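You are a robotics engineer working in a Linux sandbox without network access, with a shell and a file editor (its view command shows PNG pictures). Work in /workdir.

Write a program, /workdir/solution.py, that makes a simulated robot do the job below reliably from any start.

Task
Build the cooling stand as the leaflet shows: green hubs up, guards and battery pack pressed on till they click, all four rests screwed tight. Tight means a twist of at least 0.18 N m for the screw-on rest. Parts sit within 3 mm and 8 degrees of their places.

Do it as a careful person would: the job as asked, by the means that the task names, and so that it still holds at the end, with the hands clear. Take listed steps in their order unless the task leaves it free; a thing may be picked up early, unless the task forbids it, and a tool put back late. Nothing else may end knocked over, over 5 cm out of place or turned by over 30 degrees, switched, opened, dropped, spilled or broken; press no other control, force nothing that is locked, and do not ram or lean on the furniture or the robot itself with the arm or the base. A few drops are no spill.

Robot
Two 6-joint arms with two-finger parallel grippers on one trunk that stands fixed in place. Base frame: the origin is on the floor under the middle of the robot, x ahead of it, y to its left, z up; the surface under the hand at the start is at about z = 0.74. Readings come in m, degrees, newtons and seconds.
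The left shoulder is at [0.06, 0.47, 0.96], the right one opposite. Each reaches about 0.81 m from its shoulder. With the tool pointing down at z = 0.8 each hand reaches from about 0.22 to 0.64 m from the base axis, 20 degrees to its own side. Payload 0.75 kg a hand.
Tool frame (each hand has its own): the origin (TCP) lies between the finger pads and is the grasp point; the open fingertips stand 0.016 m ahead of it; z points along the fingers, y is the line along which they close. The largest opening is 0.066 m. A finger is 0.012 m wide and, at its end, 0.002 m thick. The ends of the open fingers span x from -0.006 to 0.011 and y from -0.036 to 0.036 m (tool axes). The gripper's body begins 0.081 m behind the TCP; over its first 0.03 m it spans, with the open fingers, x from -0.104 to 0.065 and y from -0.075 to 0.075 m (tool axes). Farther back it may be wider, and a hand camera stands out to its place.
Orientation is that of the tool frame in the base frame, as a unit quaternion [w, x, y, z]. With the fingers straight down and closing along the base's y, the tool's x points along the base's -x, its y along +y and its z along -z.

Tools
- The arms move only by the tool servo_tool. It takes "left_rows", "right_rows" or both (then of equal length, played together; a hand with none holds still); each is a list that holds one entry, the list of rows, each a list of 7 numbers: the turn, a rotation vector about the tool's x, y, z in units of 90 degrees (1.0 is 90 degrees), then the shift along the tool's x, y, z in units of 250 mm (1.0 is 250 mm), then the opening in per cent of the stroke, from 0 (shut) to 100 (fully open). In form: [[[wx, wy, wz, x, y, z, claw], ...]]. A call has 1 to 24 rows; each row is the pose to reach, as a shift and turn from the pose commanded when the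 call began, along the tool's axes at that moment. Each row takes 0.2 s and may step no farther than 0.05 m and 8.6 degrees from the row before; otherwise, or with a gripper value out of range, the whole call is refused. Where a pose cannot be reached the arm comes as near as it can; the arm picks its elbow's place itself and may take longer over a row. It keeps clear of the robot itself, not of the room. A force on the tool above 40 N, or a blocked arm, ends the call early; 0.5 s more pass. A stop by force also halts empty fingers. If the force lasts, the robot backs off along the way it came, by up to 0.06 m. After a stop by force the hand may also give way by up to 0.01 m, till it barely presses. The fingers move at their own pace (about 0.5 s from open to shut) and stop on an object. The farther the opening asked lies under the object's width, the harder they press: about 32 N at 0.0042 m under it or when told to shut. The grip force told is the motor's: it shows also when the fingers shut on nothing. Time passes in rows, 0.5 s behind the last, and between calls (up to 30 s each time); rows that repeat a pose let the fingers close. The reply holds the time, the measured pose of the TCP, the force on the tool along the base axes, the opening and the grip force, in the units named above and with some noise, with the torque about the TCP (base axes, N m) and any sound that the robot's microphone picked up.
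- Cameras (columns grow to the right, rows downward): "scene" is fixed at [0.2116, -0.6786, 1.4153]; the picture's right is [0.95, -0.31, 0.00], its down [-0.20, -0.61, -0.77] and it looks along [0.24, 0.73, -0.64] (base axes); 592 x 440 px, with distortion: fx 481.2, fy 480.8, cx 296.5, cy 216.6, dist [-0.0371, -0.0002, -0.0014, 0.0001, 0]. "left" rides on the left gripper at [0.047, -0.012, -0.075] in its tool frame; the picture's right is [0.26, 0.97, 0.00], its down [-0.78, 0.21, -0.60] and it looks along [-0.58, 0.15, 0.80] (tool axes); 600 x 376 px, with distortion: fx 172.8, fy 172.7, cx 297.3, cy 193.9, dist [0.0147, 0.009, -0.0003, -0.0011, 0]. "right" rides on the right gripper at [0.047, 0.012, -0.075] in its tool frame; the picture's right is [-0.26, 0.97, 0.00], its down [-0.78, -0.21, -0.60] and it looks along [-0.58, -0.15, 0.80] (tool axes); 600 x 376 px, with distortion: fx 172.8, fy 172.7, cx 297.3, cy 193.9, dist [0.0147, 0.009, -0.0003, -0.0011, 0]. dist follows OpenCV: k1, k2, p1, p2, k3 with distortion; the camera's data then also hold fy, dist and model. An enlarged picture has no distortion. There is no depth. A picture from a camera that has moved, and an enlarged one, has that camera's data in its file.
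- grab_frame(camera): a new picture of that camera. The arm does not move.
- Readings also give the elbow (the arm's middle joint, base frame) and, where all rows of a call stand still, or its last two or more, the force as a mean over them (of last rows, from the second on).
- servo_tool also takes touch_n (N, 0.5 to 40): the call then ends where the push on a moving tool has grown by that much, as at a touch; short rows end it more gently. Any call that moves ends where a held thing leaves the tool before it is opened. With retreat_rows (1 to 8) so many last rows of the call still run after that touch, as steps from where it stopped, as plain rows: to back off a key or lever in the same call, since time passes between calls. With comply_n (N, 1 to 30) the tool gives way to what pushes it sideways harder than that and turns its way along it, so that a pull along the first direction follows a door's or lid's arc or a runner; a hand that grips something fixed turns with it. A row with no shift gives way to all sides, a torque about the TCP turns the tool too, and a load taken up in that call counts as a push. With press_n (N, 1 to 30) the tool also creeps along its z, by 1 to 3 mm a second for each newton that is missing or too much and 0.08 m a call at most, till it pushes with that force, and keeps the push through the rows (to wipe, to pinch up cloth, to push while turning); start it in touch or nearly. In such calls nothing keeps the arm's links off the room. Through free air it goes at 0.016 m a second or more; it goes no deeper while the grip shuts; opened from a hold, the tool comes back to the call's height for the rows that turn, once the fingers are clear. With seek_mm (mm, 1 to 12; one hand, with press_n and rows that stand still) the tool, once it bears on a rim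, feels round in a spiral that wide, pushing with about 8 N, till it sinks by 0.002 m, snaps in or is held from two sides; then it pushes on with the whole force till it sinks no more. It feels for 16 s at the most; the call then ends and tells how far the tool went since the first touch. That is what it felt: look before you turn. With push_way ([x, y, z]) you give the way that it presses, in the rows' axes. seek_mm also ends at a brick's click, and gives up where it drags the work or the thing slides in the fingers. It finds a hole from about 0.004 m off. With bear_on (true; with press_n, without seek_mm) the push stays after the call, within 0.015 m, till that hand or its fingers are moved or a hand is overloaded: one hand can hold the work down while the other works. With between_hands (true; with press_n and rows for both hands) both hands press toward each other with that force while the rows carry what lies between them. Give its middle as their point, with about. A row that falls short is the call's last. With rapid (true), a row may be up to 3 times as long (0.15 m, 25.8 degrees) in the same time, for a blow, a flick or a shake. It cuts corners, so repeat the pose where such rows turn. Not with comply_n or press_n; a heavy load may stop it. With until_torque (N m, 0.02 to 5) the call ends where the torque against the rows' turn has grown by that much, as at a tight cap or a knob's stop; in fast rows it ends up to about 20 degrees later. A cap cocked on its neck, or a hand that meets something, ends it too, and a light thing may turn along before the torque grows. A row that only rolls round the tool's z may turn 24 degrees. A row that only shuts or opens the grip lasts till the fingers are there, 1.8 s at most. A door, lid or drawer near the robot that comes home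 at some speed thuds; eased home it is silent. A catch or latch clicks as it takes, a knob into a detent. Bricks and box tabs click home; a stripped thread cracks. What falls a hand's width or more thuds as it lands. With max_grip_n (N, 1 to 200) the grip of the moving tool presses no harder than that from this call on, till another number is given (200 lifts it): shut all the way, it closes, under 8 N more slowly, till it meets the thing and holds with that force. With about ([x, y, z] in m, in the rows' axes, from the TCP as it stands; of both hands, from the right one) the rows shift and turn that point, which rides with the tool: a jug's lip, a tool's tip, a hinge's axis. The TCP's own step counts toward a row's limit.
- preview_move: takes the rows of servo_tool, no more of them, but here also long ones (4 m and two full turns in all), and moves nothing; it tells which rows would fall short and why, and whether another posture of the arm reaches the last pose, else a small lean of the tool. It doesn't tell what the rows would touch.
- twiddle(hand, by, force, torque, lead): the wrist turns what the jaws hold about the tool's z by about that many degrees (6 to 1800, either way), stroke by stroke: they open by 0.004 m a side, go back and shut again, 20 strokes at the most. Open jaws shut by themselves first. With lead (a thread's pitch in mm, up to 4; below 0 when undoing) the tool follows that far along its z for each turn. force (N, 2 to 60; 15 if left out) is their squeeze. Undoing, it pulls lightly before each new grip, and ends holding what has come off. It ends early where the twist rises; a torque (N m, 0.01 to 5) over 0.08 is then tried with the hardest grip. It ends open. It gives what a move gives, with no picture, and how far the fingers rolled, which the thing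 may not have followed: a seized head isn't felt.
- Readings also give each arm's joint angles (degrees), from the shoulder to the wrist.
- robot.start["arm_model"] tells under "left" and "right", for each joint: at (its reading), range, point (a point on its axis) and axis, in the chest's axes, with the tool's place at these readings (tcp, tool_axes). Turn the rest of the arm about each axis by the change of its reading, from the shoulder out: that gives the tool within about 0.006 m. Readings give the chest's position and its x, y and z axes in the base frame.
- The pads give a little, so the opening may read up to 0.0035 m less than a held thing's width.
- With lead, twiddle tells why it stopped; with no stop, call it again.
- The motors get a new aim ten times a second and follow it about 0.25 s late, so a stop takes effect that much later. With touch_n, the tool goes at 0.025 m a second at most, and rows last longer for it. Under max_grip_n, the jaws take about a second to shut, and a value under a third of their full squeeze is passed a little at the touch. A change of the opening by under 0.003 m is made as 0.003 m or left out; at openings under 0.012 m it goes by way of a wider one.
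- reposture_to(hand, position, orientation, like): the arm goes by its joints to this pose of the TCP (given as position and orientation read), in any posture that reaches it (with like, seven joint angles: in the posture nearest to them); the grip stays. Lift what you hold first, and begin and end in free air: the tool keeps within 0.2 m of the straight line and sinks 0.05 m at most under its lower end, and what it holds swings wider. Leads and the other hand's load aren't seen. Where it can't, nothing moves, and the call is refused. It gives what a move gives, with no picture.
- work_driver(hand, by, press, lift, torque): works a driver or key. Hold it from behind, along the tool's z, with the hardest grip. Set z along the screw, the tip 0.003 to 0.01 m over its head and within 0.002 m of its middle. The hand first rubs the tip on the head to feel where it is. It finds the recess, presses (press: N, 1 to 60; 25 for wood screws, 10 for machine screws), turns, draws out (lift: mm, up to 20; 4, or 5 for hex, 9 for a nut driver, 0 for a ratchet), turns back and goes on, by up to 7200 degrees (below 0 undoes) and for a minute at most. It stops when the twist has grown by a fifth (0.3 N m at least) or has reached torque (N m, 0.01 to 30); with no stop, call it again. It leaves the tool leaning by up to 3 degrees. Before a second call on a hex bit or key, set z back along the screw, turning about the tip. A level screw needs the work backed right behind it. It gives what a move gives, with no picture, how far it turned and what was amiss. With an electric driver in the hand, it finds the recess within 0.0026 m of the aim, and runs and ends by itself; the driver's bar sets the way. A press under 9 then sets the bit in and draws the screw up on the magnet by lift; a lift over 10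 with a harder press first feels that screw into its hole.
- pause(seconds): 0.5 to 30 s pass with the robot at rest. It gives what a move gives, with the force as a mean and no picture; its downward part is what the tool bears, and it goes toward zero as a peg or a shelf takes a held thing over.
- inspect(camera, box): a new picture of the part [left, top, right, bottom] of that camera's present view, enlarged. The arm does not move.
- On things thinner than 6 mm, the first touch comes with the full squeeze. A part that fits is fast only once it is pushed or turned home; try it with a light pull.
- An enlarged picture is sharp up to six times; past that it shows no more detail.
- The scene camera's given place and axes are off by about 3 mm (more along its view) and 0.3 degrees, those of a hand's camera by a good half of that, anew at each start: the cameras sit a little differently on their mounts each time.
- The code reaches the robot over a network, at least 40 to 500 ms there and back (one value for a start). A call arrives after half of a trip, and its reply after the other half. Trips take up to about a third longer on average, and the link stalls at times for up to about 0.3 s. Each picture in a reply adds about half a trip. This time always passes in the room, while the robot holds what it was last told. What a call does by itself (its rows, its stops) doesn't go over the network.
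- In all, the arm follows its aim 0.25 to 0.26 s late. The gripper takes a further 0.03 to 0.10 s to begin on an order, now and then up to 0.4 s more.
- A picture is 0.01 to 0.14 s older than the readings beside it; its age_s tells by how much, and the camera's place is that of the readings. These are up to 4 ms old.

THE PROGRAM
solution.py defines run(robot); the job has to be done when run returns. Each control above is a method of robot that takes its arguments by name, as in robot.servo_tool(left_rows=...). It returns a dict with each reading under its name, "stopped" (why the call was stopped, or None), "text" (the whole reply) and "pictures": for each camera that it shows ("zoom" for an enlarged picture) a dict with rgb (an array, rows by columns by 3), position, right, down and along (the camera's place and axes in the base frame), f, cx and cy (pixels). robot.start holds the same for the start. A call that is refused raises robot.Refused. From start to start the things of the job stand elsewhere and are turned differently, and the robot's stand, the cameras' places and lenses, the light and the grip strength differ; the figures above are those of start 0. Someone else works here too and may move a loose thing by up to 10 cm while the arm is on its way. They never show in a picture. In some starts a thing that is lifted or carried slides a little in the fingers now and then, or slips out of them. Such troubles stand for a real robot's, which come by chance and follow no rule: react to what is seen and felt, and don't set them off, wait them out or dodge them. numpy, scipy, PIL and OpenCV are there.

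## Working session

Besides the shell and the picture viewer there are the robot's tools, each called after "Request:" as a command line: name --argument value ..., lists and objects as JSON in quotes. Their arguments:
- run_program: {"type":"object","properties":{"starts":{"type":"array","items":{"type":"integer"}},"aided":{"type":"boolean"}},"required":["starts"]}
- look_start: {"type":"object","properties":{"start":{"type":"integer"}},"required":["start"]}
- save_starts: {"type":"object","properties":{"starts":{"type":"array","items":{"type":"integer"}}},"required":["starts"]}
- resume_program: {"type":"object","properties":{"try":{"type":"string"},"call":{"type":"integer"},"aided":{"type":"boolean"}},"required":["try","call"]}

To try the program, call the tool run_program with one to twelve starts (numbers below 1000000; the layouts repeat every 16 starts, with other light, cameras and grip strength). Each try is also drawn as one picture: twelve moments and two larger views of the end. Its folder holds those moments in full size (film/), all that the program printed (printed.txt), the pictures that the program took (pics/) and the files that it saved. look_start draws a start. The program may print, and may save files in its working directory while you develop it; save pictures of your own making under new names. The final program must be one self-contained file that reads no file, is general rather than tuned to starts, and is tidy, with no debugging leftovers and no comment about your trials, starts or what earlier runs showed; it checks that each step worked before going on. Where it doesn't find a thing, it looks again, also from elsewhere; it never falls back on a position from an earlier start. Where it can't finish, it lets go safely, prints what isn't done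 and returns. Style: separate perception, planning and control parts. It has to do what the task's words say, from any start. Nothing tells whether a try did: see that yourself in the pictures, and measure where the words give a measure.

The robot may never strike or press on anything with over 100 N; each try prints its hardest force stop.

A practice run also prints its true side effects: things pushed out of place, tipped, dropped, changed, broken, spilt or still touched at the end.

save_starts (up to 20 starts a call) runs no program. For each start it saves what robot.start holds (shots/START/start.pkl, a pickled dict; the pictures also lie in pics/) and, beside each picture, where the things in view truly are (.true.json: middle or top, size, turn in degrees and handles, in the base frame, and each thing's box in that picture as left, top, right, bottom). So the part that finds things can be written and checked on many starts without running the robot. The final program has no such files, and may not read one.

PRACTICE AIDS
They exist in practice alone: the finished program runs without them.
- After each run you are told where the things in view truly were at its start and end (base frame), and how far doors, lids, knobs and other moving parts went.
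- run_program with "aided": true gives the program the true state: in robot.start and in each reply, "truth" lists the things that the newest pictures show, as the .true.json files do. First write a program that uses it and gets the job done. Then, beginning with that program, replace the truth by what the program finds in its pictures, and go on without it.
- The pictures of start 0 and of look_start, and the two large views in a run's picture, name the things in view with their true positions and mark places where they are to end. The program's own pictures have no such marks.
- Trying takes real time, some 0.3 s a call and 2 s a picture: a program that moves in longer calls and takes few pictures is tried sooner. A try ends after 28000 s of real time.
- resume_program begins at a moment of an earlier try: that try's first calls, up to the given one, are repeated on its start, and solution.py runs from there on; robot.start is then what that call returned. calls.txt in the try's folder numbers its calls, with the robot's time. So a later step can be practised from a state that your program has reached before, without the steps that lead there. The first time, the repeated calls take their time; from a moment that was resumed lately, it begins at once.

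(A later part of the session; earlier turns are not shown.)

```bash
cd /workdir; cat src/g_plan.py src/m_arm.py
```

```text
# ======================================================================================
# Planning: what lies where, and how much room there is
# ======================================================================================

@dataclass(frozen=True, eq=False)
class Seat:
    """Where a part belongs."""
    shape: Shape
    place: np.ndarray       # in the plate's frame
    entry: float            # so high over its place the part meets the pins, the stud or the holder


@dataclass(eq=False)
class Part:
    shape: Shape
    place: np.ndarray
    seat: Seat = None

    @property
    def middle(self):
        return carry(self.place, self.shape.middle)

    @property
    def solids(self):
        return [solid.at(self.place) for solid in self.shape.solids]


def settled(shape, place):
    """A place as seen, with a slight tilt taken for an error of sight."""
    axis = place[:3, 2]
    square = Z * np.sign(axis[2]) if abs(axis[2]) > 0.7 else axis * (1, 1, 0)
    if angle_between(axis, square) > 4:
        return place
    return turn(spin_of(swing(axis, square)), carry(place, shape.middle)) @ place


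class Layout:
    """What is known to be on the table."""

    def __init__(self):
        self.plate = None
        self.parts = []
        self.board = None
        self.fixtures, self.fixture_wire = [], np.empty((0, 3))

    def add_fixture(self, solid):
        self.fixtures.append(solid)
        self.fixture_wire = np.vstack([self.fixture_wire, solid.wire(5 * MM)])

    def move_plate(self, plate):
        """The seated parts go with the plate."""
        for part in self.parts:
            if part.seat:
                part.place = plate @ inverse(self.plate) @ part.place
        self.plate = plate

    def stand(self, without=None):
        """The shape of the stand as far as it is built."""
        return assembly([(part.shape, inverse(self.plate) @ part.place)
                         for part in self.parts if part.seat and part is not without])

    def loose(self, shape=None):
        return [part for part in self.parts if not part.seat and shape in (None, part.shape)]

    def things(self, without=None):
        return [Part(PLATE, self.plate)] + [part for part in self.parts if part is not without]

    def solids(self, without=None, near=None, within=0.15):
        return [solid for part in self.things(without) for solid in part.solids
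                if near is None or part.shape is PLATE or np.linalg.norm(part.middle - near) < within]

    def over_plate(self, point):
        return (np.abs(carry(inverse(self.plate), point)[:2]) < PLATE_HALF).all()

    def floor(self, point):
        """The height of the table, board or plate under a point."""
        if self.over_plate(point):
            return self.plate[2, 3]
        on_board = self.board.depth(np.array([[*point[:2], BOARD_TOP - 3 * MM]]))[0] < 0
        return BOARD_TOP if on_board else TABLE_TOP

    def grounded(self, shape, place):
        """A place as seen, set onto the floor under it if it is about there."""
        place = settled(shape, place)
        points = carry(place, shape.wire)
        if not 0.001 < abs(place[2, 2]) < 0.999:
            lift = self.floor(carry(place, shape.middle)) - points[:, 2].min()
        else:
            lift = max(0.0, TABLE_TOP - points[:, 2].min())
        return pose(Z * lift) @ place if abs(lift) < 7 * MM else place

    def free_spots(self, part, near, count):
        """Points on the board with room all round for a part, the nearest to a given point first."""
        radius = np.hypot(*part.shape.half)
        spots = np.array([(x, y, BOARD_TOP) for x in np.arange(0.3, 0.7, 0.01) for y in np.arange(-0.4, 0.6, 0.01)])
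        sides = self.board.planes[np.abs(self.board.planes[:, 2]) < 0.5]
        free = (spots @ sides[:, :3].T + sides[:, 3]).max(axis=1) < -radius - 5 * MM
        for thing in self.things(part):
            outside = np.maximum(np.abs(carry(inverse(level(thing.place)), spots)[:, :2]) - thing.shape.half, 0)
            free &= np.linalg.norm(outside, axis=1) > radius + 15 * MM
        chosen = []
        for spot in sorted(spots[free], key=lambda spot: np.linalg.norm(spot[:2] - near)):
            if len(chosen) < count and all(np.linalg.norm(spot - other) > 0.035 for other in chosen):
                chosen.append(spot)
        return chosen


class Obstacles:
    """Tells how far a hand keeps from all things but one."""

    BODY_MARGIN = 6 * MM

    def __init__(self, layout, without=None):
        solids = layout.fixtures + layout.solids(without)
        self.planes = np.vstack([[(0, 0, 1, -TABLE_TOP)]] + [solid.planes for solid in solids])
        self.firsts = np.cumsum([0, 1] + [len(solid.planes) for solid in solids[:-1]])
        self.wire = np.vstack([layout.fixture_wire]
                              + [carry(part.place, part.shape.wire) for part in layout.things(without)])

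    def room(self, place, solids, radius):
        """The least gap between solids, all within the radius of their frame's origin, and the things."""
        corners = carry(place, np.vstack([solid.corners for solid in solids]))
        least = np.maximum.reduceat(corners @ self.planes[:, :3].T + self.planes[:, 3], self.firsts, axis=1).min()
        near = self.wire[self.wire[:, 2] > corners[:, 2].min() - 0.02]
        near = carry(inverse(place), near[((near - place[:3, 3]) ** 2).sum(axis=1) < radius ** 2])
        return min(least, *(solid.depth(near).min(initial=0.02) for solid in solids))

    def clearance(self, tool, opening, load=()):
        """The same for a hand, with the solids of a load given in the tool's frame."""
        return min(self.room(tool, [*finger_solids(round(opening, 3)), *load], 0.11),
                   self.room(tool, BODY, 0.23) - self.BODY_MARGIN)


# ======================================================================================
# Planning: grips, moves, strokes and routes
# ======================================================================================

PICK_SPARE, PUT_SPARE = 14 * MM, 8 * MM          # by so much the fingers stand wider than the part
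LEAST_BEND = 30                                  # of the elbow: a straighter arm is too stiff to feel


@dataclass(frozen=True, eq=False)
class Grip:
    shape: Shape
    tool: np.ndarray        # the tool's pose in the shape's frame
    width: float
    cost: float = 0.0

    @property
    def load(self):
        return [solid.at(inverse(self.tool)) for solid in self.shape.solids]


def leaning_grip(shape, lean, turned=False):
    """A grip across the shape's y (or its x, if turned) that leans about the line of closing."""
    foot = {POST: 17 * MM, BATTERY: 8.5 * MM}.get(shape, 2 * MM)         # the fingers end so far over it
    free = shape.height - foot
    cos, sin = np.cos(np.radians(lean)), abs(np.sin(np.radians(lean)))
    pinch = max(free / 2, free - 8 * MM)
    bite = min((free - pinch - PAD_HALF_WIDTH * sin) / cos, 7 * MM if shape is POST else np.inf)
    tool = pose(-Z * pinch, about(Z, 90 * turned) @ about(-Y, lean) @ DOWN) @ pose(Z * bite - FINGERTIP)
    return Grip(shape, tool, 2 * shape.half[0 if turned else 1], 3.0 if shape is BATTERY and not turned else 0.0)


@cache
def grips_of(shape):
    most = 55 if shape is POST else 50
    return [leaning_grip(shape, lean, turned) for lean in range(-most, most + 1, 5)
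            for turned in ((True, False) if shape is BATTERY else (False,))]


def awkwardness(linkage, tool):
    """How ill a tool pose suits an arm for fine work; infinite if it is of no use."""
    if tool[2, 2] > -0.5:
        return np.inf
    q = linkage.angles(tool)
    if q[2] < LEAST_BEND or (q < linkage.low + 6).any() or (q > linkage.high - 6).any() or abs(q[4]) < 12:
        return np.inf
    slant = angle_between(tool[:3, :3] @ SIGHT, -Z)
    return ((max(0, 55 - q[2]) / 10) ** 2 + (angle_between(tool[:3, 2], -Z) / 28) ** 2
            + (max(0, slant - 45) / 18) ** 2 + (q[3] / 90) ** 2 + (q[5] / 200) ** 2)


def crowding(obstacles, tool, opening):
    """The cost of coming straight down to a tool pose between the things; infinite if it can't."""
    least = np.inf
    for height in (0, 0.012, 0.03, 0.055):
        least = min(least, obstacles.clearance(pose(Z * height) @ tool, opening) - (1 * MM if height == 0 else 2 * MM))
        if least < -3 * MM:
            return np.inf
    return (max(0.0, 3 * MM - least) / (2.5 * MM)) ** 2 + max(0.0, -least) / (0.1 * MM)


def best_stance(linkage, obstacles, grip, place, spare):
    """The cost and the pose of the best way for the tool to stand, with a grip on a thing at a place."""
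    tools = [place @ symmetry @ grip.tool for symmetry in grip.shape.symmetries]
    best = np.inf, None
    for cost, tool in sorted(((awkwardness(linkage, tool), tool) for tool in tools), key=lambda pair: pair[0]):
        if cost >= best[0] - 1:
            break
        cost += crowding(obstacles, tool, min(grip.width + spare, WIDEST))
        if cost < best[0]:
            best = cost, tool
    return best


def stances(linkages, obstacles, shape, place, spare):
    """The best stance for each arm and grip that can be used at a place."""
    table = {(side, grip): best_stance(linkage, obstacles, grip, place, spare)
             for side, linkage in linkages.items() for grip in grips_of(shape)
             if np.linalg.norm(place[:3, 3] - linkage.shoulder) < linkage.REACH}
    return {key: stance for key, stance in table.items() if stance[1] is not None}


@dataclass
class Move:
    """One pick and one put by one arm."""
    cost: float
    side: str = None
    grip: Grip = None
    pick: np.ndarray = None         # tool poses
    put: np.ndarray = None
    part: Part = None
    final: bool = True              # else the part is set down on the way, to be taken anew


def cheapest(moves):
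    return min(moves, key=lambda move: move.cost, default=Move(np.inf))


def join(picks, puts, care=1.0):
    """The best move between two tables of stances; care weighs the put against the pick."""
    return cheapest(Move(cost + care * puts[key][0] + key[1].cost, *key, tool, puts[key][1])
                    for key, (cost, tool) in picks.items() if key in puts)


def plan_move(linkages, layout, parts, seat):
    """The next move toward getting one of the parts to a seat: straight there, or to a spot between."""
    detour, care = 8.0, 1.5
    best = Move(np.inf)
    for part in parts:
        obstacles = Obstacles(layout, part)
        picks = stances(linkages, obstacles, part.shape, part.place, PICK_SPARE)
        puts = stances(linkages, obstacles, part.shape, layout.plate @ seat.place, PUT_SPARE)
        best = cheapest([best, replace(join(picks, puts, care), part=part)])
    ideal = care * min((cost for cost, _ in puts.values()), default=np.inf)
    for part in parts if best.cost > ideal + detour else ():
        obstacles = Obstacles(layout, part)
        picks = stances(linkages, obstacles, part.shape, part.place, PICK_SPARE)
        spots = layout.free_spots(part, (0.37, 0.0), 3) + layout.free_spots(part, (0.42, part.middle[1]), 2)
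        for spot, yaw in itertools.product(spots, (0, 45) if part.shape.period else (0,)):
            between = stances(linkages, obstacles, part.shape,
                              pose(spot + Z * part.shape.height, about(Z, yaw)), PICK_SPARE)
            first = join(picks, between)
            cost = first.cost + detour + join(between, puts, care).cost
            best = cheapest([best, replace(first, cost=cost, part=part, final=False)])
    return best if best.cost < np.inf else None


@dataclass
class Stroke:
    """How an arm can turn a screw-on rest: clockwise about its stud, from a heading on."""
    side: str
    grip: Grip
    first: float
    length: float

    def tool(self, top, angle=0.0):
        return pose(top, about(Z, self.first - angle)) @ self.grip.tool


def room_to_turn(linkage, obstacles, tool, opening):
    return (awkwardness(linkage, tool) < np.inf and linkage.angles(tool)[2] > LEAST_BEND + 6
            and obstacles.clearance(tool, opening) > 3 * MM)


def plan_stroke(linkages, obstacles, top):
    """The longest stroke about the top of a rest, with no more lean than is worth while; or None."""
    step, options = 5, []
    headings = np.arange(360, 0, -step)
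    for (side, linkage), lean in itertools.product(linkages.items(), range(0, 51, 5)):
        grip = leaning_grip(REST, lean)
        free = [room_to_turn(linkage, obstacles, pose(top, about(Z, each)) @ grip.tool, grip.width + PICK_SPARE)
                for each in headings]
        for is_free, run in itertools.groupby(range(2 * len(free)), key=lambda i: free[i % len(free)]):
            run = list(run)
            if is_free and len(run) > 4:
                length = min(step * (len(run) - 1), 300)
                options.append((length / (1 + lean / 60), Stroke(side, grip, headings[run[0] % len(free)], length)))
    return max(options, key=lambda option: option[0])[1] if options else None


def drawn_in(linkage, tool, elbow):
    """The tool pose, moved toward the shoulder till the elbow is bent by at least so much."""
    inward = unit((linkage.shoulder - tool[:3, 3] + tool[:3, 2] * linkage.HAND) * (1, 1, 0))
    while linkage.angles(tool)[2] < elbow and np.linalg.norm((tool[:3, 3] - linkage.shoulder)[:2]) > 0.2:
        tool = pose(inward * 4 * MM) @ tool
    return tool


def straight(linkage, start, end):
    distance, angle = gap(start, end)
    count = int(max(distance / 0.02, angle / 8)) + 1
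    return [linkage.angles(blend(start, end, (i + 1) / count)) for i in range(count)]


def plan_route(linkage, obstacles, start, goal, opening, load=()):
    """Joint angles from one tool pose to another: up, across over everything, and down.

    It keeps as low as it can, yet over the height of any loose part, known or not.
    """
    tips = np.vstack([solid.corners for solid in [*finger_solids(round(opening, 3)), *load]])
    routes = []
    for height, elbow in ((0.82, 26), (0.84, 26), (0.86, 28), (0.88, 30), (0.90, 34), (0.925, 45), (0.95, 60), (1.0, 75)):
        above = [drawn_in(linkage, pose(Z * max(0, height - end[2, 3])) @ end, elbow) for end in (start, goal)]
        first, last = (linkage.angles(tool) for tool in above)
        across = np.linspace(first, last, int(np.abs(last - first).max() / 2.5) + 2)
        room = min(min(obstacles.clearance(tool, opening, load), carry(tool, tips)[:, 2].min() - BOARD_TOP - POST_HEIGHT)
                   for tool in map(linkage.tool, across))
        routes.append((room, straight(linkage, start, above[0]) + list(across) + straight(linkage, above[1], goal)))
        if room > 13 * MM:
            break
    return max(routes, key=lambda route: route[0])[1]


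# ======================================================================================
# Control: one arm
# ======================================================================================

class Setback(Exception):
    """A step did not work."""


class Arm:
    """Drives one arm by its joints, making up for their softness and friction.

    A soft joint comes to rest short of its aim, by its friction and load over its stiffness, so
    each row leads the wanted angle by that much. The robot doesn't tell the pose it was last
    commanded, from which the rows count; it is estimated from the readings.
    """

    STIFFNESS = np.array([45, 135, 150, 25, 50, 10]) * np.pi / 180          # N m for a degree
    SAG = np.array([0, 0.11, 0.11, 0.35, 0.35, 0])                          # degrees for a N m of weight
    DRAG = np.array([0.15, 0.15, 0.38, 0.2, 0.27, 0.15])                    # degrees
    LIFT_DRAG, SINK_DRAG = 0.12, 0.042                                      # the shoulder's, for a N m
    TORQUE_NOISE = np.array([0.3, 0.3, 0.2, 0.03, 0.04, 0.03])              # N m
    JITTER = np.array([0.06, 0.17, 0.3, 0.15, 0.3, 0.13])                   # degrees, of the motors' aims
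    STROKE = 0.0665
    TRUST = 0.15
    ROWS = 24

    def __init__(self, robot, side):
        self.robot, self.side = robot, side
        self.linkage = Linkage(robot.start, side)
        self.offsets = np.zeros(6)             # true joint angles less the read ones
        self.claw = WIDEST                     # the opening that is asked for
        self.sounds = ""
        self.read(robot.start)
        self.aim = self.q + self.lead(self.q, np.zeros(6))

    def read(self, reply):
        def value(name):
            return np.asarray(reply[f"{self.side}_{name}"], float)
        self.sounds += str(reply.get("heard") or "")
        self.read_tool = pose(value("position"), Rotation.from_quat(np.roll(value("orientation"), -1)).as_matrix())
        # The joints and the pose are both rounded; together they tell the angles more finely.
        mirror = -1 if self.side == "left" else 1
        q = np.delete(value("joint angles"), 2) * [mirror, 1, 1, mirror, 1, mirror]
        points, axes, tool = self.linkage.joints(q)
        miss = np.r_[(self.read_tool[:3, 3] - tool[:3, 3]) / (2.5 * MM), spin_of(self.read_tool @ inverse(tool))]
        jacobian = self.linkage.jacobian(q) * np.repeat([np.radians(1) / (2.5 * MM), 1], 3)[:, None]
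        self.q = q + np.linalg.solve(jacobian.T @ jacobian + np.eye(6), jacobian.T @ miss)
        self.force, self.torque = value("wrist_force"), value("torque")
        self.strain = -np.c_[np.cross(axes, points[3] - points), axes] @ np.r_[self.force, self.torque]
        self.opening = float(value("opening"))

    @property
    def tool(self):
        """Where the tool truly is."""
        return self.linkage.tool(self.q + self.offsets)

    def lead(self, q, way):
        """How far ahead of its angle each joint's aim must lie, when it moves that way (-1 to 1)."""
        weight = self.linkage.weight(q)
        drag = self.DRAG.copy()
        drag[1] += abs(weight[1]) * (self.LIFT_DRAG if way[1] < 0 else self.SINK_DRAG)
        return drag * way - self.SAG * weight

    def estimate_aim(self, moved, trust, free):
        """Bring the commanded pose in line with the readings."""
        implied = self.q + self.lead(self.q, np.zeros(6)) + self.strain / self.STIFFNESS
        doubt = (self.TORQUE_NOISE / self.STIFFNESS) ** 2
        if free:
            way = np.sign(moved) * (np.abs(moved) > 2 * self.JITTER)
            by_drag = self.q + self.lead(self.q, way)
            drag_doubt = np.where(way == 0, self.lead(self.q, np.ones(6)) - self.lead(self.q, -np.ones(6)),
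                                  0.5 * self.DRAG + 0.1) ** 2 / 4
            implied = (implied * drag_doubt + by_drag * doubt) / (doubt + drag_doubt)
        self.aim = self.aim + (implied - self.aim) * trust

    def send(self, steps, **options):
        """One call, with rows given as poses relative to the last commanded one."""
        claw = float(np.clip(100 * self.claw / self.STROKE, 0, 100))
        rows = [np.r_[spin_of(step) / 90, step[:3, 3] / 0.25, claw].tolist() for step in steps]
        if any(distance > 0.048 or angle > 8.4 for distance, angle in map(gap, [np.eye(4), *steps], steps)):
            options["rapid"] = True
        try:
            reply = self.robot.servo_tool(**{f"{self.side}_rows": [rows]}, **options)
        except self.robot.Refused as refusal:
            raise Setback(f"a move was refused: {refusal}") from refusal
        self.read(reply)
        if reply["stopped"]:
            self.aim = self.q
            if "commanded pose is now the measured one" not in reply["stopped"]:
                self.estimate_aim(None, 1.0, False)
            raise Setback(reply["stopped"])

    def play(self, aims, trust=TRUST, free=True):
        """Send joint aims as rows. free tells that the tool touches nothing fixed."""
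        for chunk in np.array_split(aims, -(-len(aims) // self.ROWS)):
            origin, before = inverse(self.linkage.tool(self.aim)), self.q
            self.send([origin @ self.linkage.tool(aim) for aim in chunk])
            self.aim = chunk[-1]
            self.estimate_aim(self.q - before, trust, free)

    def follow(self, path, speed, free=True):
        """Go through true joint angles, easing in and out; speed is the TCP's, in m for a row."""
        knots = np.vstack([self.q, np.asarray(path) - self.offsets])
        if knots[-1, 2] < 20 or (knots[-1] < self.linkage.low).any() or (knots[-1] > self.linkage.high).any():
            raise Setback("a pose is out of reach")
        lengths = [max(distance, angle * 0.006, np.abs(b - a).max() * 0.003, 1e-9) for a, b in zip(knots, knots[1:])
                   for distance, angle in [gap(self.linkage.tool(a), self.linkage.tool(b))]]
        marks = np.r_[0, np.cumsum(lengths)]
        count = int(np.ceil(min(1.5 * marks[-1] / speed, marks[-1] / speed + 2))) + 1
        paces = np.minimum(np.minimum(np.arange(count) + 0.5, np.arange(count)[::-1] + 0.5), 3)
        along = marks[-1] * np.r_[0, np.cumsum(paces)] / paces.sum()
        wanted = np.array([np.interp(along, marks, column) for column in knots.T]).T
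        segments = np.clip(np.searchsorted(marks, along[1:]) - 1, 0, len(lengths) - 1)
        ways = np.clip(np.diff(knots, axis=0)[segments] / (0.3 * self.DRAG), -1, 1)
        self.play([q + self.lead(q, way) for q, way in zip(wanted[1:], ways)], free=free)

    def go(self, tool, speed, free=True):
        """Go to a true tool pose along a straight line."""
        self.follow(straight(self.linkage, self.tool, tool), speed, free)

    def rise(self, height):
        self.go(drawn_in(self.linkage, pose(Z * height) @ self.tool, 24), 0.012)

    def open(self, opening):
        self.claw = opening
        self.send([np.eye(4)])

    def shut(self, squeeze=200):
        self.claw = 0.0
        self.send([np.eye(4)], max_grip_n=squeeze)

    def bear(self, force):
        """Push on what the tool touches with a force, given in the base frame, by straining the joints."""
        torque = self.linkage.jacobian(self.q + self.offsets)[:3].T @ force
        aim = self.q + self.lead(self.q, np.clip(torque / self.TORQUE_NOISE, -1, 1)) + torque / self.STIFFNESS
        count = int(gap(self.linkage.tool(self.aim), self.linkage.tool(aim))[0] / 0.012) + 2
        self.play([*np.linspace(self.aim, aim, count)[1:], aim], 0.0, False)
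```

```bash
cd /workdir; cat src/n_hand.py
```

```text
# ======================================================================================
# Control: a hand's skills
# ======================================================================================

class Hand:
    """An arm and its camera at work on the table."""

    def __init__(self, robot, side, layout):
        self.side, self.layout = side, layout
        self.arm = Arm(robot, side)
        self.camera = HandCamera(robot, self.arm)
        self.linkage = self.arm.linkage
        self.parked = False
        self.part = self.grip = None           # what the fingers hold, and how as last seen

    # ---- getting about

    def swing_to(self, tool):
        """Go to a pose by the joints alone; for moves high over the table."""
        self.parked = False
        self.arm.follow([self.linkage.angles(tool)], 0.04)

    def travel(self, tool):
        """Go to a pose over the top of everything."""
        self.parked = False
        arm = self.arm
        route = plan_route(self.linkage, Obstacles(self.layout, self.part), arm.tool, tool,
                           max(arm.opening, arm.claw), self.grip.load if self.part else ())
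        arm.follow(route, 0.032 if self.part else 0.042)

    def park(self):
        if not self.parked:
            home = pose(self.linkage.shoulder + (0.21, 0, 0.04), DOWN)
            (self.swing_to if self.layout.board is None else self.travel)(home)
            self.parked = True

    # ---- looking

    def spot(self, part, radius):
        """Look at a loose part and bring its place up to date. Gives the place as seen, or None."""
        shape = part.shape
        view = self.camera.look(part.middle, radius + 1.5 * max(*shape.half, shape.height / 2))
        leeway = (8, 5, 0.5 if shape is POST and abs(part.place[2, 2]) > 0.99 else 4, 8)
        fit = search_shape(view, shape, [part.place], leeway, radius, self.layout.solids(part, part.middle))
        if fit.score < 0.55:
            return None
        part.place = self.layout.grounded(shape, fit.place)
        return settled(shape, fit.place)

    def check_hold(self, *also):
        """See how the part lies in the fingers, in a picture that also shows some other points."""
        part, tool, shape = self.part, self.arm.tool, self.part.shape
        part.place = tool @ inverse(self.grip.tool)
        if self.arm.opening < self.grip.width - 5 * MM:
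            raise Setback(f"the {shape.name} has slipped out")
        view = self.camera.look([part.middle, *also], 0.075 if also else 0.05)
        leeway = (2, 2, 1 if shape is POST else 2, 3)
        fit = search_shape(view, shape, [part.place], leeway, 3 * MM)
        if fit.score < 0.7:
            slid = [turn(tool[:3, 1] * angle, carry(tool, FINGERTIP * (1, 0, 0.7))) @ part.place
                    for angle in range(-32, 33, 8)]
            other = search_shape(view, shape, slid, (4, 4, 4, 4), 9 * MM, tries=5)
            other = fit_shape(view, shape, other.place, leeway, 4)
            fit = other if other.score > fit.score + 0.1 else fit
        if fit.score < 0.45:
            raise Setback(f"the {shape.name} does not lie right in the fingers")
        part.place = fit.place
        self.grip = replace(self.grip, tool=inverse(fit.place) @ tool)
        return view

    def check_plate(self, view, near, part=None):
        """Bring the plate's place up to date, most exactly near a point; a part may stand in the way."""
        layout = self.layout
        stand, others, pivot = layout.stand(part), part.solids if part else (), carry(inverse(layout.plate), near)
        fit = fit_shape(view, stand, layout.plate, (3, 1, 0.25, 1), 8, others, pivot)
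        if fit.score < 0.6:
            wide = search_shape(view, stand, [layout.plate], (10, 1, 0.25, 4), 15 * MM, others, pivot)
            fit = wide if wide.score > fit.score + 0.1 else fit
        if fit.count > 20:
            if fit.score < 0.4:
                raise Setback("the plate is not where it was")
            layout.move_plate(turn(spin_of(swing(fit.place[:3, 2], Z)), near) @ fit.place)

    def examine(self, part, place):
        """Look at a part that should be at a place on the plate. The fit is in the plate's frame, too."""
        layout, shape = self.layout, part.shape
        part.place = layout.plate @ place
        view = self.camera.look(part.middle, 0.07)
        self.check_plate(view, part.middle, part)
        fit = fit_shape(view, shape, layout.plate @ place, (1, 2, 1 if shape.period else 0.3, 1.5), 8,
                        layout.solids(part, part.middle))
        part.place = fit.place
        return replace(fit, place=inverse(layout.plate) @ fit.place)

    # ---- taking and letting go

    def pick(self, move):
        arm, part, grip = self.arm, move.part, move.grip
        part.place = move.pick @ inverse(grip.tool)
        arm.claw = min(grip.width + PICK_SPARE, WIDEST)
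        self.travel(pose(Z * 0.05) @ move.pick)
        for radius, height, speed in ((12 * MM, 0.016, 0.012), (4 * MM, 0, 0.005)):
            place = self.spot(part, radius)
            if place is None:
                raise Setback(f"the {part.shape.name} is not where it was")
            arm.go(pose(Z * height) @ place @ grip.tool, speed)
        self.land(place @ grip.tool, (2 * MM, 2 * MM, 1 * MM))
        self.part, self.grip = part, replace(grip, tool=inverse(place) @ arm.tool)
        arm.shut()
        note('picked', opening=arm.opening, err=(arm.tool - place @ grip.tool)[:3, 3] / MM)
        if not grip.width - 5 * MM < arm.opening < grip.width + 2.5 * MM:
            self.part = None
            raise Setback(f"the fingers did not get hold of the {part.shape.name}")
        off_middle = carry(inverse(self.grip.tool), part.shape.middle)[1]
        self.grip = replace(grip, tool=self.grip.tool @ pose(Y * off_middle))
        arm.rise(0.05)
        self.check_hold()

    def land(self, tool, tolerance):
        """Edge closer to a pose till the tool is within the tolerance along x, y and z."""
        for _ in range(3):
            if (np.abs(self.arm.tool - tool)[:3, 3] > tolerance).any():
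                self.arm.go(tool, 0.004)

    def release(self):
        arm, part = self.arm, self.part
        part.place = arm.tool @ inverse(self.grip.tool)
        self.part = None
        arm.open(self.grip.width + PUT_SPARE)

    def set_down(self, tool, grip):
        """Put the held part on the table, where a tool pose and a grip would have it."""
        part, goal = self.part, tool @ inverse(grip.tool)
        self.travel(pose(Z * 0.05) @ tool)
        with suppress(Setback):
            self.check_hold()
        exact = goal @ self.grip.tool
        if gap(exact, tool)[1] < 10 and awkwardness(self.linkage, exact) < np.inf:
            tool = exact
        lowest = [carry(place, part.shape.wire)[:, 2].min() for place in (goal, tool @ inverse(self.grip.tool))]
        self.arm.go(pose(Z * (lowest[0] - lowest[1] - 2 * MM)) @ tool, 0.008, free=False)
        self.release()
        part.place = self.layout.grounded(part.shape, part.place)
        self.arm.rise(0.05)

    # ---- fitting

    def tool_over(self, goal, height):
        """The tool pose that has the held part so high over a goal in the plate's frame."""
        return pose(Z * height) @ self.layout.plate @ goal @ self.grip.tool

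    def sight(self, goal):
        """How far the held part's holes are beside those at a goal, and how high over them."""
        shape = self.part.shape
        middle = carry(self.layout.plate @ goal, shape.middle)
        self.check_plate(self.check_hold(middle), middle, self.part)
        holes = np.array([(-1, 1, 0), (1, -1, 0)]) * np.minimum([*shape.half, 0], 20 * MM) * bool(shape.period)
        holes = holes - Z * shape.height
        miss = carry(self.part.place, holes) - carry(self.layout.plate @ goal, holes)
        note('miss', err=miss / MM, tilt=spin_of(swing(Z, self.part.place[:3, 2])), f=self.arm.force)
        return np.linalg.norm(miss[:, :2], axis=1).max(), miss[:, 2].mean()

    def thread(self, seat):
        """Bring the held part over its pins, stud or holder and let it down as far as it goes by itself."""
        arm, layout = self.arm, self.layout
        _, tool = best_stance(self.linkage, Obstacles(layout, self.part), self.grip, layout.plate @ seat.place, PUT_SPARE)
        if tool is None:
            raise Setback(f"the {seat.shape.name} lies askew in the fingers")
        goal = inverse(layout.plate) @ tool @ inverse(self.grip.tool)
        self.travel(self.tool_over(goal, seat.entry + 0.018))
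        self.sight(goal)
        for _ in range(6):
            for _ in range(5):
                arm.go(self.tool_over(goal, seat.entry + 3 * MM), 0.005)
                if self.sight(goal)[0] < 0.9 * MM:
                    break
            depth = arm.tool[2, 3] - self.tool_over(goal, max(seat.entry - 8 * MM, -3 * MM))[2, 3]
            arm.go(pose(-Z * depth) @ arm.tool, 0.004, free=False)
            height = self.sight(goal)[1]
            note('probe', below=(seat.entry - height) / MM)
            if height < seat.entry - 2 * MM:
                if seat.entry > 11 * MM:
                    arm.go(self.tool_over(goal, -2 * MM), 0.006, free=False)
                return goal
        raise Setback(f"the {seat.shape.name} would not go on")

    def press(self):
        """Push the held part down harder and harder till it clicks. Tells if it did."""
        arm = self.arm
        arm.sounds = ""
        for force in (8, 12, 16, 20, 24, 27, 30):
            with suppress(Setback):
                arm.bear(-Z * force)
            note('press', F=force, f=arm.force, heard=arm.sounds)
            if "snap" in arm.sounds or "click" in arm.sounds:
                break
        arm.bear(-Z)
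        return "snap" in arm.sounds or "click" in arm.sounds

    # ---- screwing

    def twist(self, top, angle, drift=0.0, speed=0.045):
        """Turn clockwise about the upright through a point, with a drift on top. Gives the twist in N m."""
        arm, start = self.arm, self.arm.tool
        drift = drift - Z * THREAD_PITCH * angle / 360
        arm.follow([self.linkage.angles(pose(drift * share) @ turn(-Z * angle * share, top) @ start)
                    for share in np.linspace(0, 1, int(angle / 8) + 2)[1:]], speed, free=False)
        return arm.strain[5] / -arm.tool[2, 2]

    def start_thread(self, seat):
        """Give the held rest its first turn, as far as there is room, bearing on it lightly."""
        arm, top = self.arm, carry(self.layout.plate, seat.place[:3, 3])
        obstacles = Obstacles(self.layout, self.part)
        angle = 0
        while angle < 120 and room_to_turn(self.linkage, obstacles, turn(-Z * (angle + 5), top) @ arm.tool,
                                           self.grip.width + PUT_SPARE):
            angle += 5
        if angle:
            self.twist(top, angle, -Z * 4 * MM)

    def tighten(self, top, room):
        """Turn on in small steps for as long as the rest resists. Gives the angle and the highest twist."""
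        step, twists = 4, []
        while len(twists) < 2 or (max(twists) > SNUG_TWIST and step * len(twists) < min(room, 36)):
            twists.append(self.twist(top, step))
            if len(twists) > 1 and twists[-1] > TIGHT_TWIST and twists[-2] > SNUG_TWIST:
                break
        note('tighten', tw=np.array(twists) * 100, op=self.arm.opening)
        return step * len(twists), max(np.minimum(twists[1:], np.add(twists[:-1], TIGHT_TWIST - SNUG_TWIST)))

    def screw(self, part, stroke):
        """Run a rest down its stud, stroke by stroke, and tighten it.

        A light grip runs it down and slips when it meets the post. Each stroke near the end begins
        with a try under a firm grip, which still slips before the thread could strip.
        """
        arm, layout, seat = self.arm, self.layout, part.seat
        height = (inverse(layout.plate) @ part.place - seat.place)[2, 3]
        light, firm, drift = 10, 21, np.zeros(3)
        speed = 0.11 if stroke.length > 200 else 0.07

        def top():
            return carry(layout.plate, seat.place[:3, 3] + Z * height)

        arm.claw = wide = stroke.grip.width + PICK_SPARE
        self.travel(pose(Z * 0.035) @ stroke.tool(top()))
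        arm.go(pose(Z * 0.015) @ stroke.tool(top()), 0.012)
        for count in range(int(9 * 360 / stroke.length) + 6):
            before = top()
            fit = self.examine(part, pose(Z * height) @ seat.place)
            if fit.score < 0.4:
                raise Setback("the screw-on rest does not show on its stud")
            height += 0.7 * ((fit.place - seat.place)[2, 3] - height)
            if count:       # lean against what dragged the plate along in the last stroke
                drift = np.clip(0.9 * drift - 0.6 * (top() - before) * (1, 1, 0), -3 * MM, 3 * MM)
            self.land(stroke.tool(top()), (1.5 * MM, 1.5 * MM, 2 * MM))
            note('stroke', h=height / MM, top=top() / MM, off=(arm.tool - stroke.tool(top()))[:3, 3] / MM, drift=drift / MM)
            done, twist, last_turns = 0, 0.0, height < 1 * MM
            if last_turns:
                arm.shut(firm)
                done, twist = self.tighten(top(), stroke.length)
            if twist > TIGHT_TWIST:
                note('tight', twist=twist)
                arm.open(wide)
                arm.rise(0.04)
                return
            if twist > SNUG_TWIST:
                firm = min(firm + 3, 30)
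            else:
                arm.shut(light)
                angle = min(stroke.length - done, 200 if last_turns else 360)
                tw = self.twist(top(), angle, drift - Z * 3 * MM * (height > 4.5 * MM), speed)
                note('turned', done=done + angle, tw=np.array([tw]) * 100, f=arm.force, op=arm.opening)
                done, height = done + angle, max(height - THREAD_PITCH * angle / 360, -1 * MM)
            arm.open(wide)
            arm.follow([self.linkage.angles(stroke.tool(top(), angle))
                        for angle in np.linspace(done, 0, int(done / 8) + 2)], speed + 0.015)
        raise Setback("the screw-on rest does not come tight")
```

```bash
cd /workdir; cat src/s_survey.py src/w_job.py src/z_run.py; cat dev/rec.py dev/rep.py dev/ev.py dev/sb.py dev/x_full.py dev/mkstate.py dev/pl0.py
```

```text
# ======================================================================================
# The job: getting to know the table
# ======================================================================================

KIT = {FILTER: 3, FAN: 3, GUARD: 3, BATTERY: 1, POST: 4, REST: 4}


class Bench:
    """Both hands and what they know of the table. One hand works at a time."""

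    # Where the hands look from: x, y and the tool's lean ahead.
    PLATE_STATIONS = ((0.44, 0.14, 0), (0.40, 0.30, 10), (0.50, 0.30, 0), (0.36, 0.05, 0))
    STATIONS = {"left": ((0.37, 0.56, 0), (0.58, 0.54, 10), (0.55, 0.30, 10), (0.37, 0.32, 0), (0.38, 0.09, 0)),
                "right": ((0.37, -0.30, 0), (0.57, -0.31, 10), (0.52, -0.09, 20), (0.37, -0.09, 0))}
    # Round the plate: how far back and up from its middle, the tool's roll, its lean ahead and aside.
    CALIBRATION_POSES = ((0.13, 0.17, 0, 10, 0), (0.12, 0.10, 40, 10, 0), (0.12, 0.10, -40, 10, 0),
                         (0.07, 0.11, 0, 30, 0), (0.12, 0.12, 0, 15, 25), (0.12, 0.12, 0, 15, -25),
                         (0.17, 0.10, 0, 0, 0))

    def __init__(self, robot):
        self.layout = Layout()
        self.hands = {side: Hand(robot, side, self.layout) for side in ("right", "left")}
        self.linkages = {side: hand.linkage for side, hand in self.hands.items()}

    def use(self, side):
        for hand in self.hands.values():
            if hand.side != side:
                hand.park()
        return self.hands[side]

    def calibrate(self):
        calibration = None
        for side in ("left", "right"):
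            hand = self.use(side)
            view, plate = self.seek_plate(hand)
            calibration = calibration or Calibration([each.camera for each in self.hands.values()],
                                                     level(plate, PLATE_TOP))
            calibration.add(hand.camera, view, plate)
            hand.camera.balance(view, plate)
            for back, up, roll, ahead, aside in self.CALIBRATION_POSES:
                middle = calibration.plate[:3, 3]
                outward = heading(middle - hand.linkage.shoulder)
                rotation = about(Z, outward) @ about(X, aside) @ about(-Y, ahead) @ about(Z, roll) @ DOWN
                hand.swing_to(drawn_in(hand.linkage, pose(middle - compass(outward) * back + Z * up, rotation), 40))
                view = hand.camera.look(carry(calibration.plate, PLATE.solids[0].corners), 0.01)
                fit = search_shape(view, PLATE, [calibration.plate], (20, 20, 5, 5), 20 * MM)
                fit = fit_shape(view, PLATE, fit.place, (20, 20, 5, 5), 4)
                if fit.score > 0.55:
                    calibration.add(hand.camera, view, fit.place)
        self.layout.plate = calibration.plate

    def seek_plate(self, hand):
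        for x, y, lean in self.PLATE_STATIONS:
            hand.swing_to(pose((x, y * np.sign(hand.linkage.shoulder[1]), 0.97), about(-Y, lean) @ DOWN))
            view = hand.camera.look()
            fit = find_plate(view)
            if fit.score > 0.55 and fit.count > 200:
                return view, fit.place
        raise Setback("the stand's plate was not found")

    def survey(self):
        """Look over the whole table with both hands."""
        views = []
        for side in ("right", "left"):
            hand = self.use(side)
            hand.arm.open(0.015)
            for x, y, lean in self.STATIONS[side]:
                hand.swing_to(drawn_in(hand.linkage, pose((x, y, 0.96), about(-Y, lean) @ DOWN), 36))
                views.append(hand.camera.look())
                self.register(hand, views[-1])
        self.layout.board = find_board(views)
        for fixture in (self.layout.board, find_leaflet(views, self.layout.plate)):
            if fixture is not None:
                self.layout.add_fixture(fixture)
        for part in self.layout.parts:
            part.place = self.layout.grounded(part.shape, part.place)

    def look_from(self, point):
        """A wide view of the table round a point, by the nearer hand."""
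        side = min(self.hands, key=lambda side: np.linalg.norm(point - self.linkages[side].shoulder))
        hand = self.use(side)
        outward = heading(point - hand.linkage.shoulder)
        station = pose((*(point - compass(outward) * 0.05)[:2], 0.95), about(Z, outward) @ about(-Y, 15) @ DOWN)
        hand.arm.claw = 0.015
        hand.travel(drawn_in(hand.linkage, station, 36))
        return hand, hand.camera.look()

    def review(self, point):
        """Look again round a point: forget the loose parts that are gone, and take in those that are new."""
        layout = self.layout
        hand, view = self.look_from(point)
        for part in layout.loose():
            near = np.linalg.norm(part.middle - point) < 0.12 and view.shows(part.middle[None])[0]
            if near and hand.spot(part, 6 * MM) is None:
                layout.parts.remove(part)
        self.register(hand, view, True)

    def missing(self):
        return [shape for shape, count in KIT.items() if sum(part.shape is shape for part in self.layout.parts) < count]

    def search(self, point):
        """Look round a point, and then farther and farther from it, till the kit is complete."""
        self.review(point)
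        spots = [np.array([x, y, BOARD_TOP]) for x in (0.36, 0.5, 0.64) for y in np.arange(-0.3, 0.55, 0.2)]
        for spot in sorted(spots, key=lambda spot: np.linalg.norm(spot - point)):
            if self.missing():
                self.review(spot)

    def register(self, hand, view, on_plate=False):
        """Take a closer look at whatever in the view may be a part that isn't known yet."""
        layout, to_camera = self.layout, inverse(view.camera)
        for shape, spot in colour_spots(view):
            ray = carry(to_camera, view.on_level(view.project(spot), TABLE_TOP))
            known = [solid for part in layout.things() if not (on_plate and (part.shape is PLATE or part.seat and part.shape is not shape))
                     for solid in part.solids] + layout.fixtures[1:]
            if shape not in self.missing() or any(solid.at(to_camera).hides(ray[None], 3 * MM)[0] for solid in known):
                continue
            floor = PLATE_TOP if layout.over_plate(view.on_level(view.project(spot), PLATE_TOP)) else BOARD_TOP - 4 * MM
            spot = view.on_level(view.project(spot), floor + 0.012)
            fit = find_part(hand.camera.look(spot, 0.045), shape, spot, floor, layout.solids(near=spot))
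            foot = carry(fit.place, shape.wire)[:, 2].min()
            if fit.score > 0.6 and fit.count > 0.36 * len(shape.edges(Z + X * 0.3)) and -0.02 < foot - floor < 0.04:
                layout.parts.append(Part(shape, layout.grounded(shape, fit.place) if layout.board else fit.place))


# ======================================================================================
# The job: the leaflet's steps
# ======================================================================================

def seats_for(shape, spots, top, tips):
    """Seats with the part's top at one height over the plate, on things whose tips are at another."""
    return [Seat(shape, pose(spot + Z * top), tips - top + shape.height) for spot in spots]


SEATS = (seats_for(FILTER, BAYS, 8.7 * MM, PIN_HEIGHT)
         + seats_for(FAN, BAYS, 23.8 * MM, PIN_HEIGHT)
         + seats_for(GUARD, BAYS, 33 * MM, PIN_HEIGHT)
         + seats_for(BATTERY, [HOLDER], BATTERY_HEIGHT, HOLDER_HEIGHT)
         + seats_for(POST, STUDS, POST_HEIGHT, STUD_HEIGHT)
         + seats_for(REST, STUDS, POST_HEIGHT + REST_HEIGHT, STUD_HEIGHT))


class Builder:
    """Fills the seats one after the other, and starts a step anew where it went wrong."""

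    TRIES = 8

    def __init__(self, bench):
        self.bench, self.layout = bench, bench.layout
        self.done = []
        self.move = None

    def build(self):
        for seat in SEATS:
            tries = 0
            while seat not in self.done:
                tries += 1
                if tries > self.TRIES:
                    raise Setback(f"a {seat.shape.name} could not be fitted")
                try:
                    self.advance(seat)
                except Setback as setback:
                    print(f"{seat.shape.name}: {setback}")
                    note('setback', why=str(setback))
                    self.recover(seat)
                snapshot(self.bench, 'step', done=len(self.done))

    def advance(self, seat):
        """One move toward filling a seat."""
        layout = self.layout
        part = next((part for part in layout.parts if part.seat is seat), None)
        if part is None:
            parts = layout.loose(seat.shape)
            parts = [part for part in parts if layout.over_plate(part.middle)] or parts
            self.move = move = parts and plan_move(self.bench.linkages, layout, parts, seat)
            if not move:
                raise Setback("none can be taken")
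            note('plan', shape=seat.shape.name, side=move.side, final=move.final, cost=move.cost, at=move.part.middle / MM,
                 lean=angle_between(move.put[:3, 2], -Z), q=self.bench.linkages[move.side].angles(move.put))
            hand, part = self.bench.use(move.side), move.part
            hand.pick(move)
            if not move.final:
                hand.set_down(move.put, move.grip)
                return
            self.fit(hand, seat)
        if seat.shape is REST:
            stroke = plan_stroke(self.bench.linkages, Obstacles(layout, part), part.place[:3, 3])
            if stroke is None:
                raise Setback("there is no room to turn it")
            note('strokeplan', side=stroke.side, length=stroke.length, lean=angle_between(stroke.grip.tool[:3, 2], -Z))
            self.bench.use(stroke.side).screw(part, stroke)
        self.done.append(seat)

    def fit(self, hand, seat):
        """Put the held part into its seat, and see that it is there."""
        part, shape = hand.part, seat.shape
        goal = hand.thread(seat)
        if shape in (GUARD, BATTERY) and not hand.press():
            raise Setback("it did not click")
        if shape is REST:
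            hand.start_thread(seat)
        hand.release()
        hand.arm.rise(0.04)
        fit = hand.examine(part, pose(Z * 5.3 * MM * (shape is REST)) @ seat.place)
        note('seated', shape=shape.name, score=fit.score, count=fit.count, off=(fit.place - seat.place)[:3, 3] / MM)
        if fit.score < 0.4 or gap(fit.place, seat.place)[0] > (8 * MM if shape is REST else 2.2 * MM):
            raise Setback("it does not sit in its place")
        part.seat, part.place = seat, self.layout.plate @ level(fit.place, None if shape is REST else seat.place[2, 3])

    def recover(self, seat):
        """Free the hands, and look what has become of things."""
        move = self.move
        for hand in self.bench.hands.values():
            if hand.parked:
                continue
            point = hand.arm.tool[:3, 3]
            if hand.part and hand.arm.opening < hand.grip.width - 5 * MM:
                self.layout.parts.remove(hand.part)
                hand.part = None
            if hand.part:
                hand.arm.rise(0.05)
                hand.set_down(move.pick, move.grip)
                point = move.pick[:3, 3]
            else:
                hand.arm.open(min(max(hand.arm.opening, hand.arm.claw) + PUT_SPARE, WIDEST))
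                hand.arm.rise(0.04)
        self.bench.search(point)


def run(robot):
    bench = Bench(robot)
    builder = Builder(bench)
    try:
        bench.calibrate()
        bench.survey()
        builder.build()
    except Setback as setback:
        print(f"Stopped: {setback}")
    for hand in bench.hands.values():
        hand.park()


# ---- development harness ----
import pickle, time, traceback
np.set_printoptions(precision=2, suppress=True, linewidth=220)
LOG = []
def note(kind, **kw):
    LOG.append(dict(kind=kind, **kw))
def dump():
    pickle.dump(LOG, open('log.pkl', 'wb'))
class Recorder:
    def __init__(s, robot):
        s.robot = robot; s.start = robot.start; s.Refused = robot.Refused; s.n = 0; s.last = robot.start
    def __getattr__(s, name):
        def call(**kw):
            r = getattr(s.robot, name)(**kw); s.n += 1; s.last = r
            note('call', n=s.n, name=name, kw=kw, r={k: v for k, v in r.items() if k not in ('pictures', 'arm_model')},
                 pic={k: v for k, v in r['pictures']['zoom'].items() if k != 'rgb'} if 'zoom' in r.get('pictures', {}) else None)
            return r
        return call
_look=HandCamera.look
def look(s,points=None,margin=0.0):
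    v=_look(s,points,margin); v.n=s.robot.n
    note('look',n=v.n,side=s.arm.side,q=s.arm.q,opening=s.arm.opening,camera=v.camera,mount=s.mount,gains=s.gains,tool=s.arm.tool,points=points); return v
HandCamera.look=look
def _logged(f):
    def g(view,shape,*a,**k):
        _logged.depth+=1
        try: r=f(view,shape,*a,**k)
        finally: _logged.depth-=1
        if _logged.depth==0: note('fit',fn=f.__name__,n=getattr(view,'n',0),shape=shape.name,place=r.place,score=r.score,count=r.count,args=[x for x in a if isinstance(x,(np.ndarray,float,tuple)) and not (isinstance(x,tuple) and x and isinstance(x[0],Solid))])
        return r
    return g
_logged.depth=0
find_part,find_tilted,search_shape,fit_shape=map(_logged,(find_part,find_tilted,search_shape,fit_shape))
def snapshot(b,tag='',**kw):
    L=b.layout
    note('state',**kw,tag=tag,n=b.hands['left'].arm.robot.n,plate=L.plate,parts=[(p.shape.name,p.place,SEATS.index(p.seat) if p.seat else None) for p in L.parts],fixtures=[f.corners for f in L.fixtures],
         hands={s:dict(offsets=h.arm.offsets,mount=h.camera.mount,given=h.camera.given_mount,gains=h.camera.gains,aim=h.arm.aim,claw=h.arm.claw,parked=h.parked,lens=(h.camera.lens.f,h.camera.lens.centre)) for s,h in b.hands.items()})
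def restore(robot,st,start):
    blank=lambda f,c:dict(rgb=np.zeros((376,600,3),np.uint8),f=f,cx=c[0],cy=c[1],position=[0,0,0],right=[1,0,0],down=[0,1,0],along=[0,0,1])
    robot.start={**start,**robot.start,'pictures':{s:blank(*h['lens']) for s,h in st['hands'].items()}}
    LOG[0]['r']={k:v for k,v in robot.start.items() if k!='pictures'}
    b=Bench(robot); L=b.layout; S={s.name:s for s in KIT}; L.plate=st['plate']; L.parts=[Part(S[n],p,None if se is None or se is False else SEATS[se]) for n,p,se in st['parts']]
    for c in st['fixtures']: L.add_fixture(Solid(c))
    L.board=L.fixtures[0]
    for s,h in b.hands.items():
        d=st['hands'][s]; h.arm.offsets=d['offsets']; h.camera.mount=d['mount']; h.camera.given_mount=d['given']; h.camera.gains=d['gains']; h.arm.aim=d['aim']; h.arm.claw=d['claw']; h.parked=d['parked']
    snapshot(b,'restored'); return b
def run(robot):
    r = Recorder(robot)
    note('start', r={k: v for k, v in robot.start.items() if k != 'pictures'})
    try:
        experiment(r)
    except Exception:
        print('\n'.join(l for l in traceback.format_exc().splitlines() if 'File' in l or not l.startswith(' '))[-900:])
    finally:
        dump()
from load import *
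SHAPES={s.name:s for s in(PLATE,FILTER,FAN,GUARD,BATTERY,POST,REST)}
class Run:
    def __init__(s,run):
        s.dir=glob.glob(f'../runs/{run}*')[0]; s.L=pickle.load(open(s.dir+'/log.pkl','rb')); fs=sorted(glob.glob(s.dir+'/pics/*_zoom.png'),key=lambda f:int(os.path.basename(f).split('_')[0]))
        ins=[e for e in s.L if e['kind']=='call' and e['name']=='inspect']; s.F={e['n']:f for e,f in zip(ins,fs[len(fs)-len(ins):])}
        s.looks={e['n']:e for e in s.L if e['kind']=='look'}; s.start=s.L[0]['r']
    def of(s,k): return [e for e in s.L if e['kind']==k]
    def view(s,n):
        e=s.looks[n]; return View(loadpic(s.F[n]),e['camera'],[x.at(inverse(e['mount'])) for x in finger_solids(e['opening'])],e['gains'])
    def layout(s,i=-1):
        st=s.of('state')[i]; L=Layout(); L.plate=st['plate']; L.parts=[Part(SHAPES[n],p,None if se is None or se is False else SEATS[se]) for n,p,se in st['parts']]
        for c in st['fixtures']: L.add_fixture(Solid(c))
        L.board=L.fixtures[0] if L.fixtures else None; return L
    def show(s,ns,cols=4,sc=.62,fits=True,crop=None):
        ims=[]
        for n in ns:
            fs=[e for e in s.of('fit') if e['n']==n]; last={(e['shape'],tuple(np.round(e['place'][:2,3]/.03))):e for e in fs}
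            im=draw(s.view(n),[(SHAPES[e['shape']],e['place']) for e in last.values()] if fits else [],sc if sc>=1 else 1)
            if sc<1: im=cv2.resize(im,None,fx=sc,fy=sc,interpolation=cv2.INTER_AREA)
            ims.append(label(im,f"{n} "+' '.join('%s %.2f/%d'%(e['shape'].split()[-1],e['score'],e['count']) for e in last.values())))
        cv2.imwrite('../pics/m.png',grid(ims,cols))
if __name__=='__main__':
    r=Run(sys.argv[1]); L=r.layout(); tr=r.start['truth']; P0=truthpose([t for t in tr if 'plate' in t['name']][0]); E=P0@inverse(L.plate); print('plate off',(L.plate-P0)[:3,3]/MM)
    for p in L.parts:
        c=carry(E,p.middle); t=min(tr,key=lambda t:np.linalg.norm(t['centre']-c)); d=(c-t['centre'])/MM
        print(p.shape.name[-6:],(c/MM).round(),'tilt %.0f'%angle_between(p.place[:3,2],Z),d.round(1) if np.linalg.norm(d)<15 else '',end=' | ')
    r.show([e['n'] for e in r.of('fit') if e['fn']=='find_part'],6,.42)
from rep import *
def fmt(v):
    if isinstance(v,np.ndarray): return '' if v.shape==(4,4) else str(np.round(v,1).ravel().tolist()).replace(', ',',')
    if isinstance(v,(float,np.floating)): return '%.4g'%v
    return str(v)
r=Run(sys.argv[1]); skip=set(sys.argv[2].split(',')) if len(sys.argv)>2 else set(); lo=int(sys.argv[3]) if len(sys.argv)>3 else 0; hi=int(sys.argv[4]) if len(sys.argv)>4 else 1e9; on=False; sc=[]; n=0
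for e in r.L:
    k=e['kind']
    if k=='call': n=e['n']
    if k=='state' and e['tag']!='cal': on=True
    if not on or not lo<=n<=hi: continue
    if k=='fit': sc.append('%s%.2f'%(e['shape'].split()[-1][:2],e['score']))
    if k=='call':
        if e['r'].get('stopped') or e['r'].get('sound'): print(n,'  !!',e['name'],e['r'].get('stopped'),e['r'].get('sound'))
    elif k not in('look','fit','state','start') and k not in skip:
        print(n,k,*[f'{a}={fmt(b)}' for a,b in e.items() if a not in('kind','n') and fmt(b)],*sc); sc=[]
"""sb.py RUN... : list setbacks with call numbers and preceding fits"""
from rep import *
for run in sys.argv[1:]:
    r=Run(run); n=0; fits=[]; plan=None; seen=collections=None; out=[]
    for e in r.L:
        if e['kind']=='call': n=e['n']
        if e['kind']=='fit': fits.append('%d%s%.2f/%d'%(e['n'],e['shape'].split()[-1][:2],e['score'],e['count']))
        if e['kind']=='plan': plan='%s%s at%s lean%d'%(e['side'][0],'' if e['final'] else '~',e['at'].round().astype(int).tolist(),e['lean']); fits=[]
        if e['kind']=='setback': out.append('%d %s [%s] %s'%(n,e['why'][-28:],plan,' '.join(fits[-3:]))); fits=[]
    print(run,*out[:5],sep='\n   ')
def experiment(robot):
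    if 'STATE' in globals() and robot.start['clock']>1:
        b=restore(robot,*STATE); B=Builder(b); B.done=SEATS[:STATE[0].get('done',0)]
    else:
        b=Bench(robot); B=Builder(b); b.calibrate(); b.survey(); snapshot(b,'step',done=0)
        if b.missing(): print([sum(p.shape is s for p in b.layout.parts) for s in KIT])
    real=Hand.screw
    Hand.screw=lambda h,p,s: real(h,p,s) if SCREW(b,SEATS.index(p.seat)-14) else None
    try: B.build()
    finally: print('done',len(B.done),'clock',robot.last.get('clock'))
    for h in b.hands.values(): h.park()
SCREW=lambda b,k: k==0 and b.layout.plate[1,3]>.085 or k==2 and b.layout.plate[0,3]<.5
from rep import *
import base64,zlib
r=Run(sys.argv[1]); sts=[s for s in r.of('state') if s['tag']==sys.argv[2]]; st=sts[int(sys.argv[3]) if len(sys.argv)>3 else -1]
start={k:v for k,v in r.start.items() if k in('arm_model','chest position')}
open('state.py','w').write("\nimport base64,zlib\nSTATE=pickle.loads(zlib.decompress(base64.b64decode(%r)))\n"%base64.b64encode(zlib.compress(pickle.dumps((st,start)))))
print('resume at call',st['n'])
from rep import *
import time
for run in sys.argv[1:]:
    r=Run(run); L=r.layout(0); LK={s:Linkage(r.start,s) for s in('right','left')}; print(run,L.plate[:3,3])
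    for p in L.parts: p.place=L.grounded(p.shape,p.place)
    for seat in SEATS:
        t=time.time(); out=[]
        for _ in range(4):
            m=plan_move(LK,L,L.loose(seat.shape),seat)
            if not m: out.append('NONE'); break
            out.append('%s c%.1f lean%d el%d/%d'%(m.side[0],m.cost,angle_between(m.put[:3,2],-Z),LK[m.side].angles(m.pick)[2],LK[m.side].angles(m.put)[2])); m.part.place=m.put@inverse(m.grip.tool)
            if m.final: m.part.seat=seat; break
        if seat.shape is REST and m:
            s=plan_stroke(LK,Obstacles(L,m.part),m.part.place[:3,3]); out.append(s and 'stroke %s %d lean%d'%(s.side[0],s.length,angle_between(s.grip.tool[:3,2],-Z)))
        print(' ',seat.shape.name[-6:],*out,'%.1fs'%(time.time()-t),end=' |')
    print()
```

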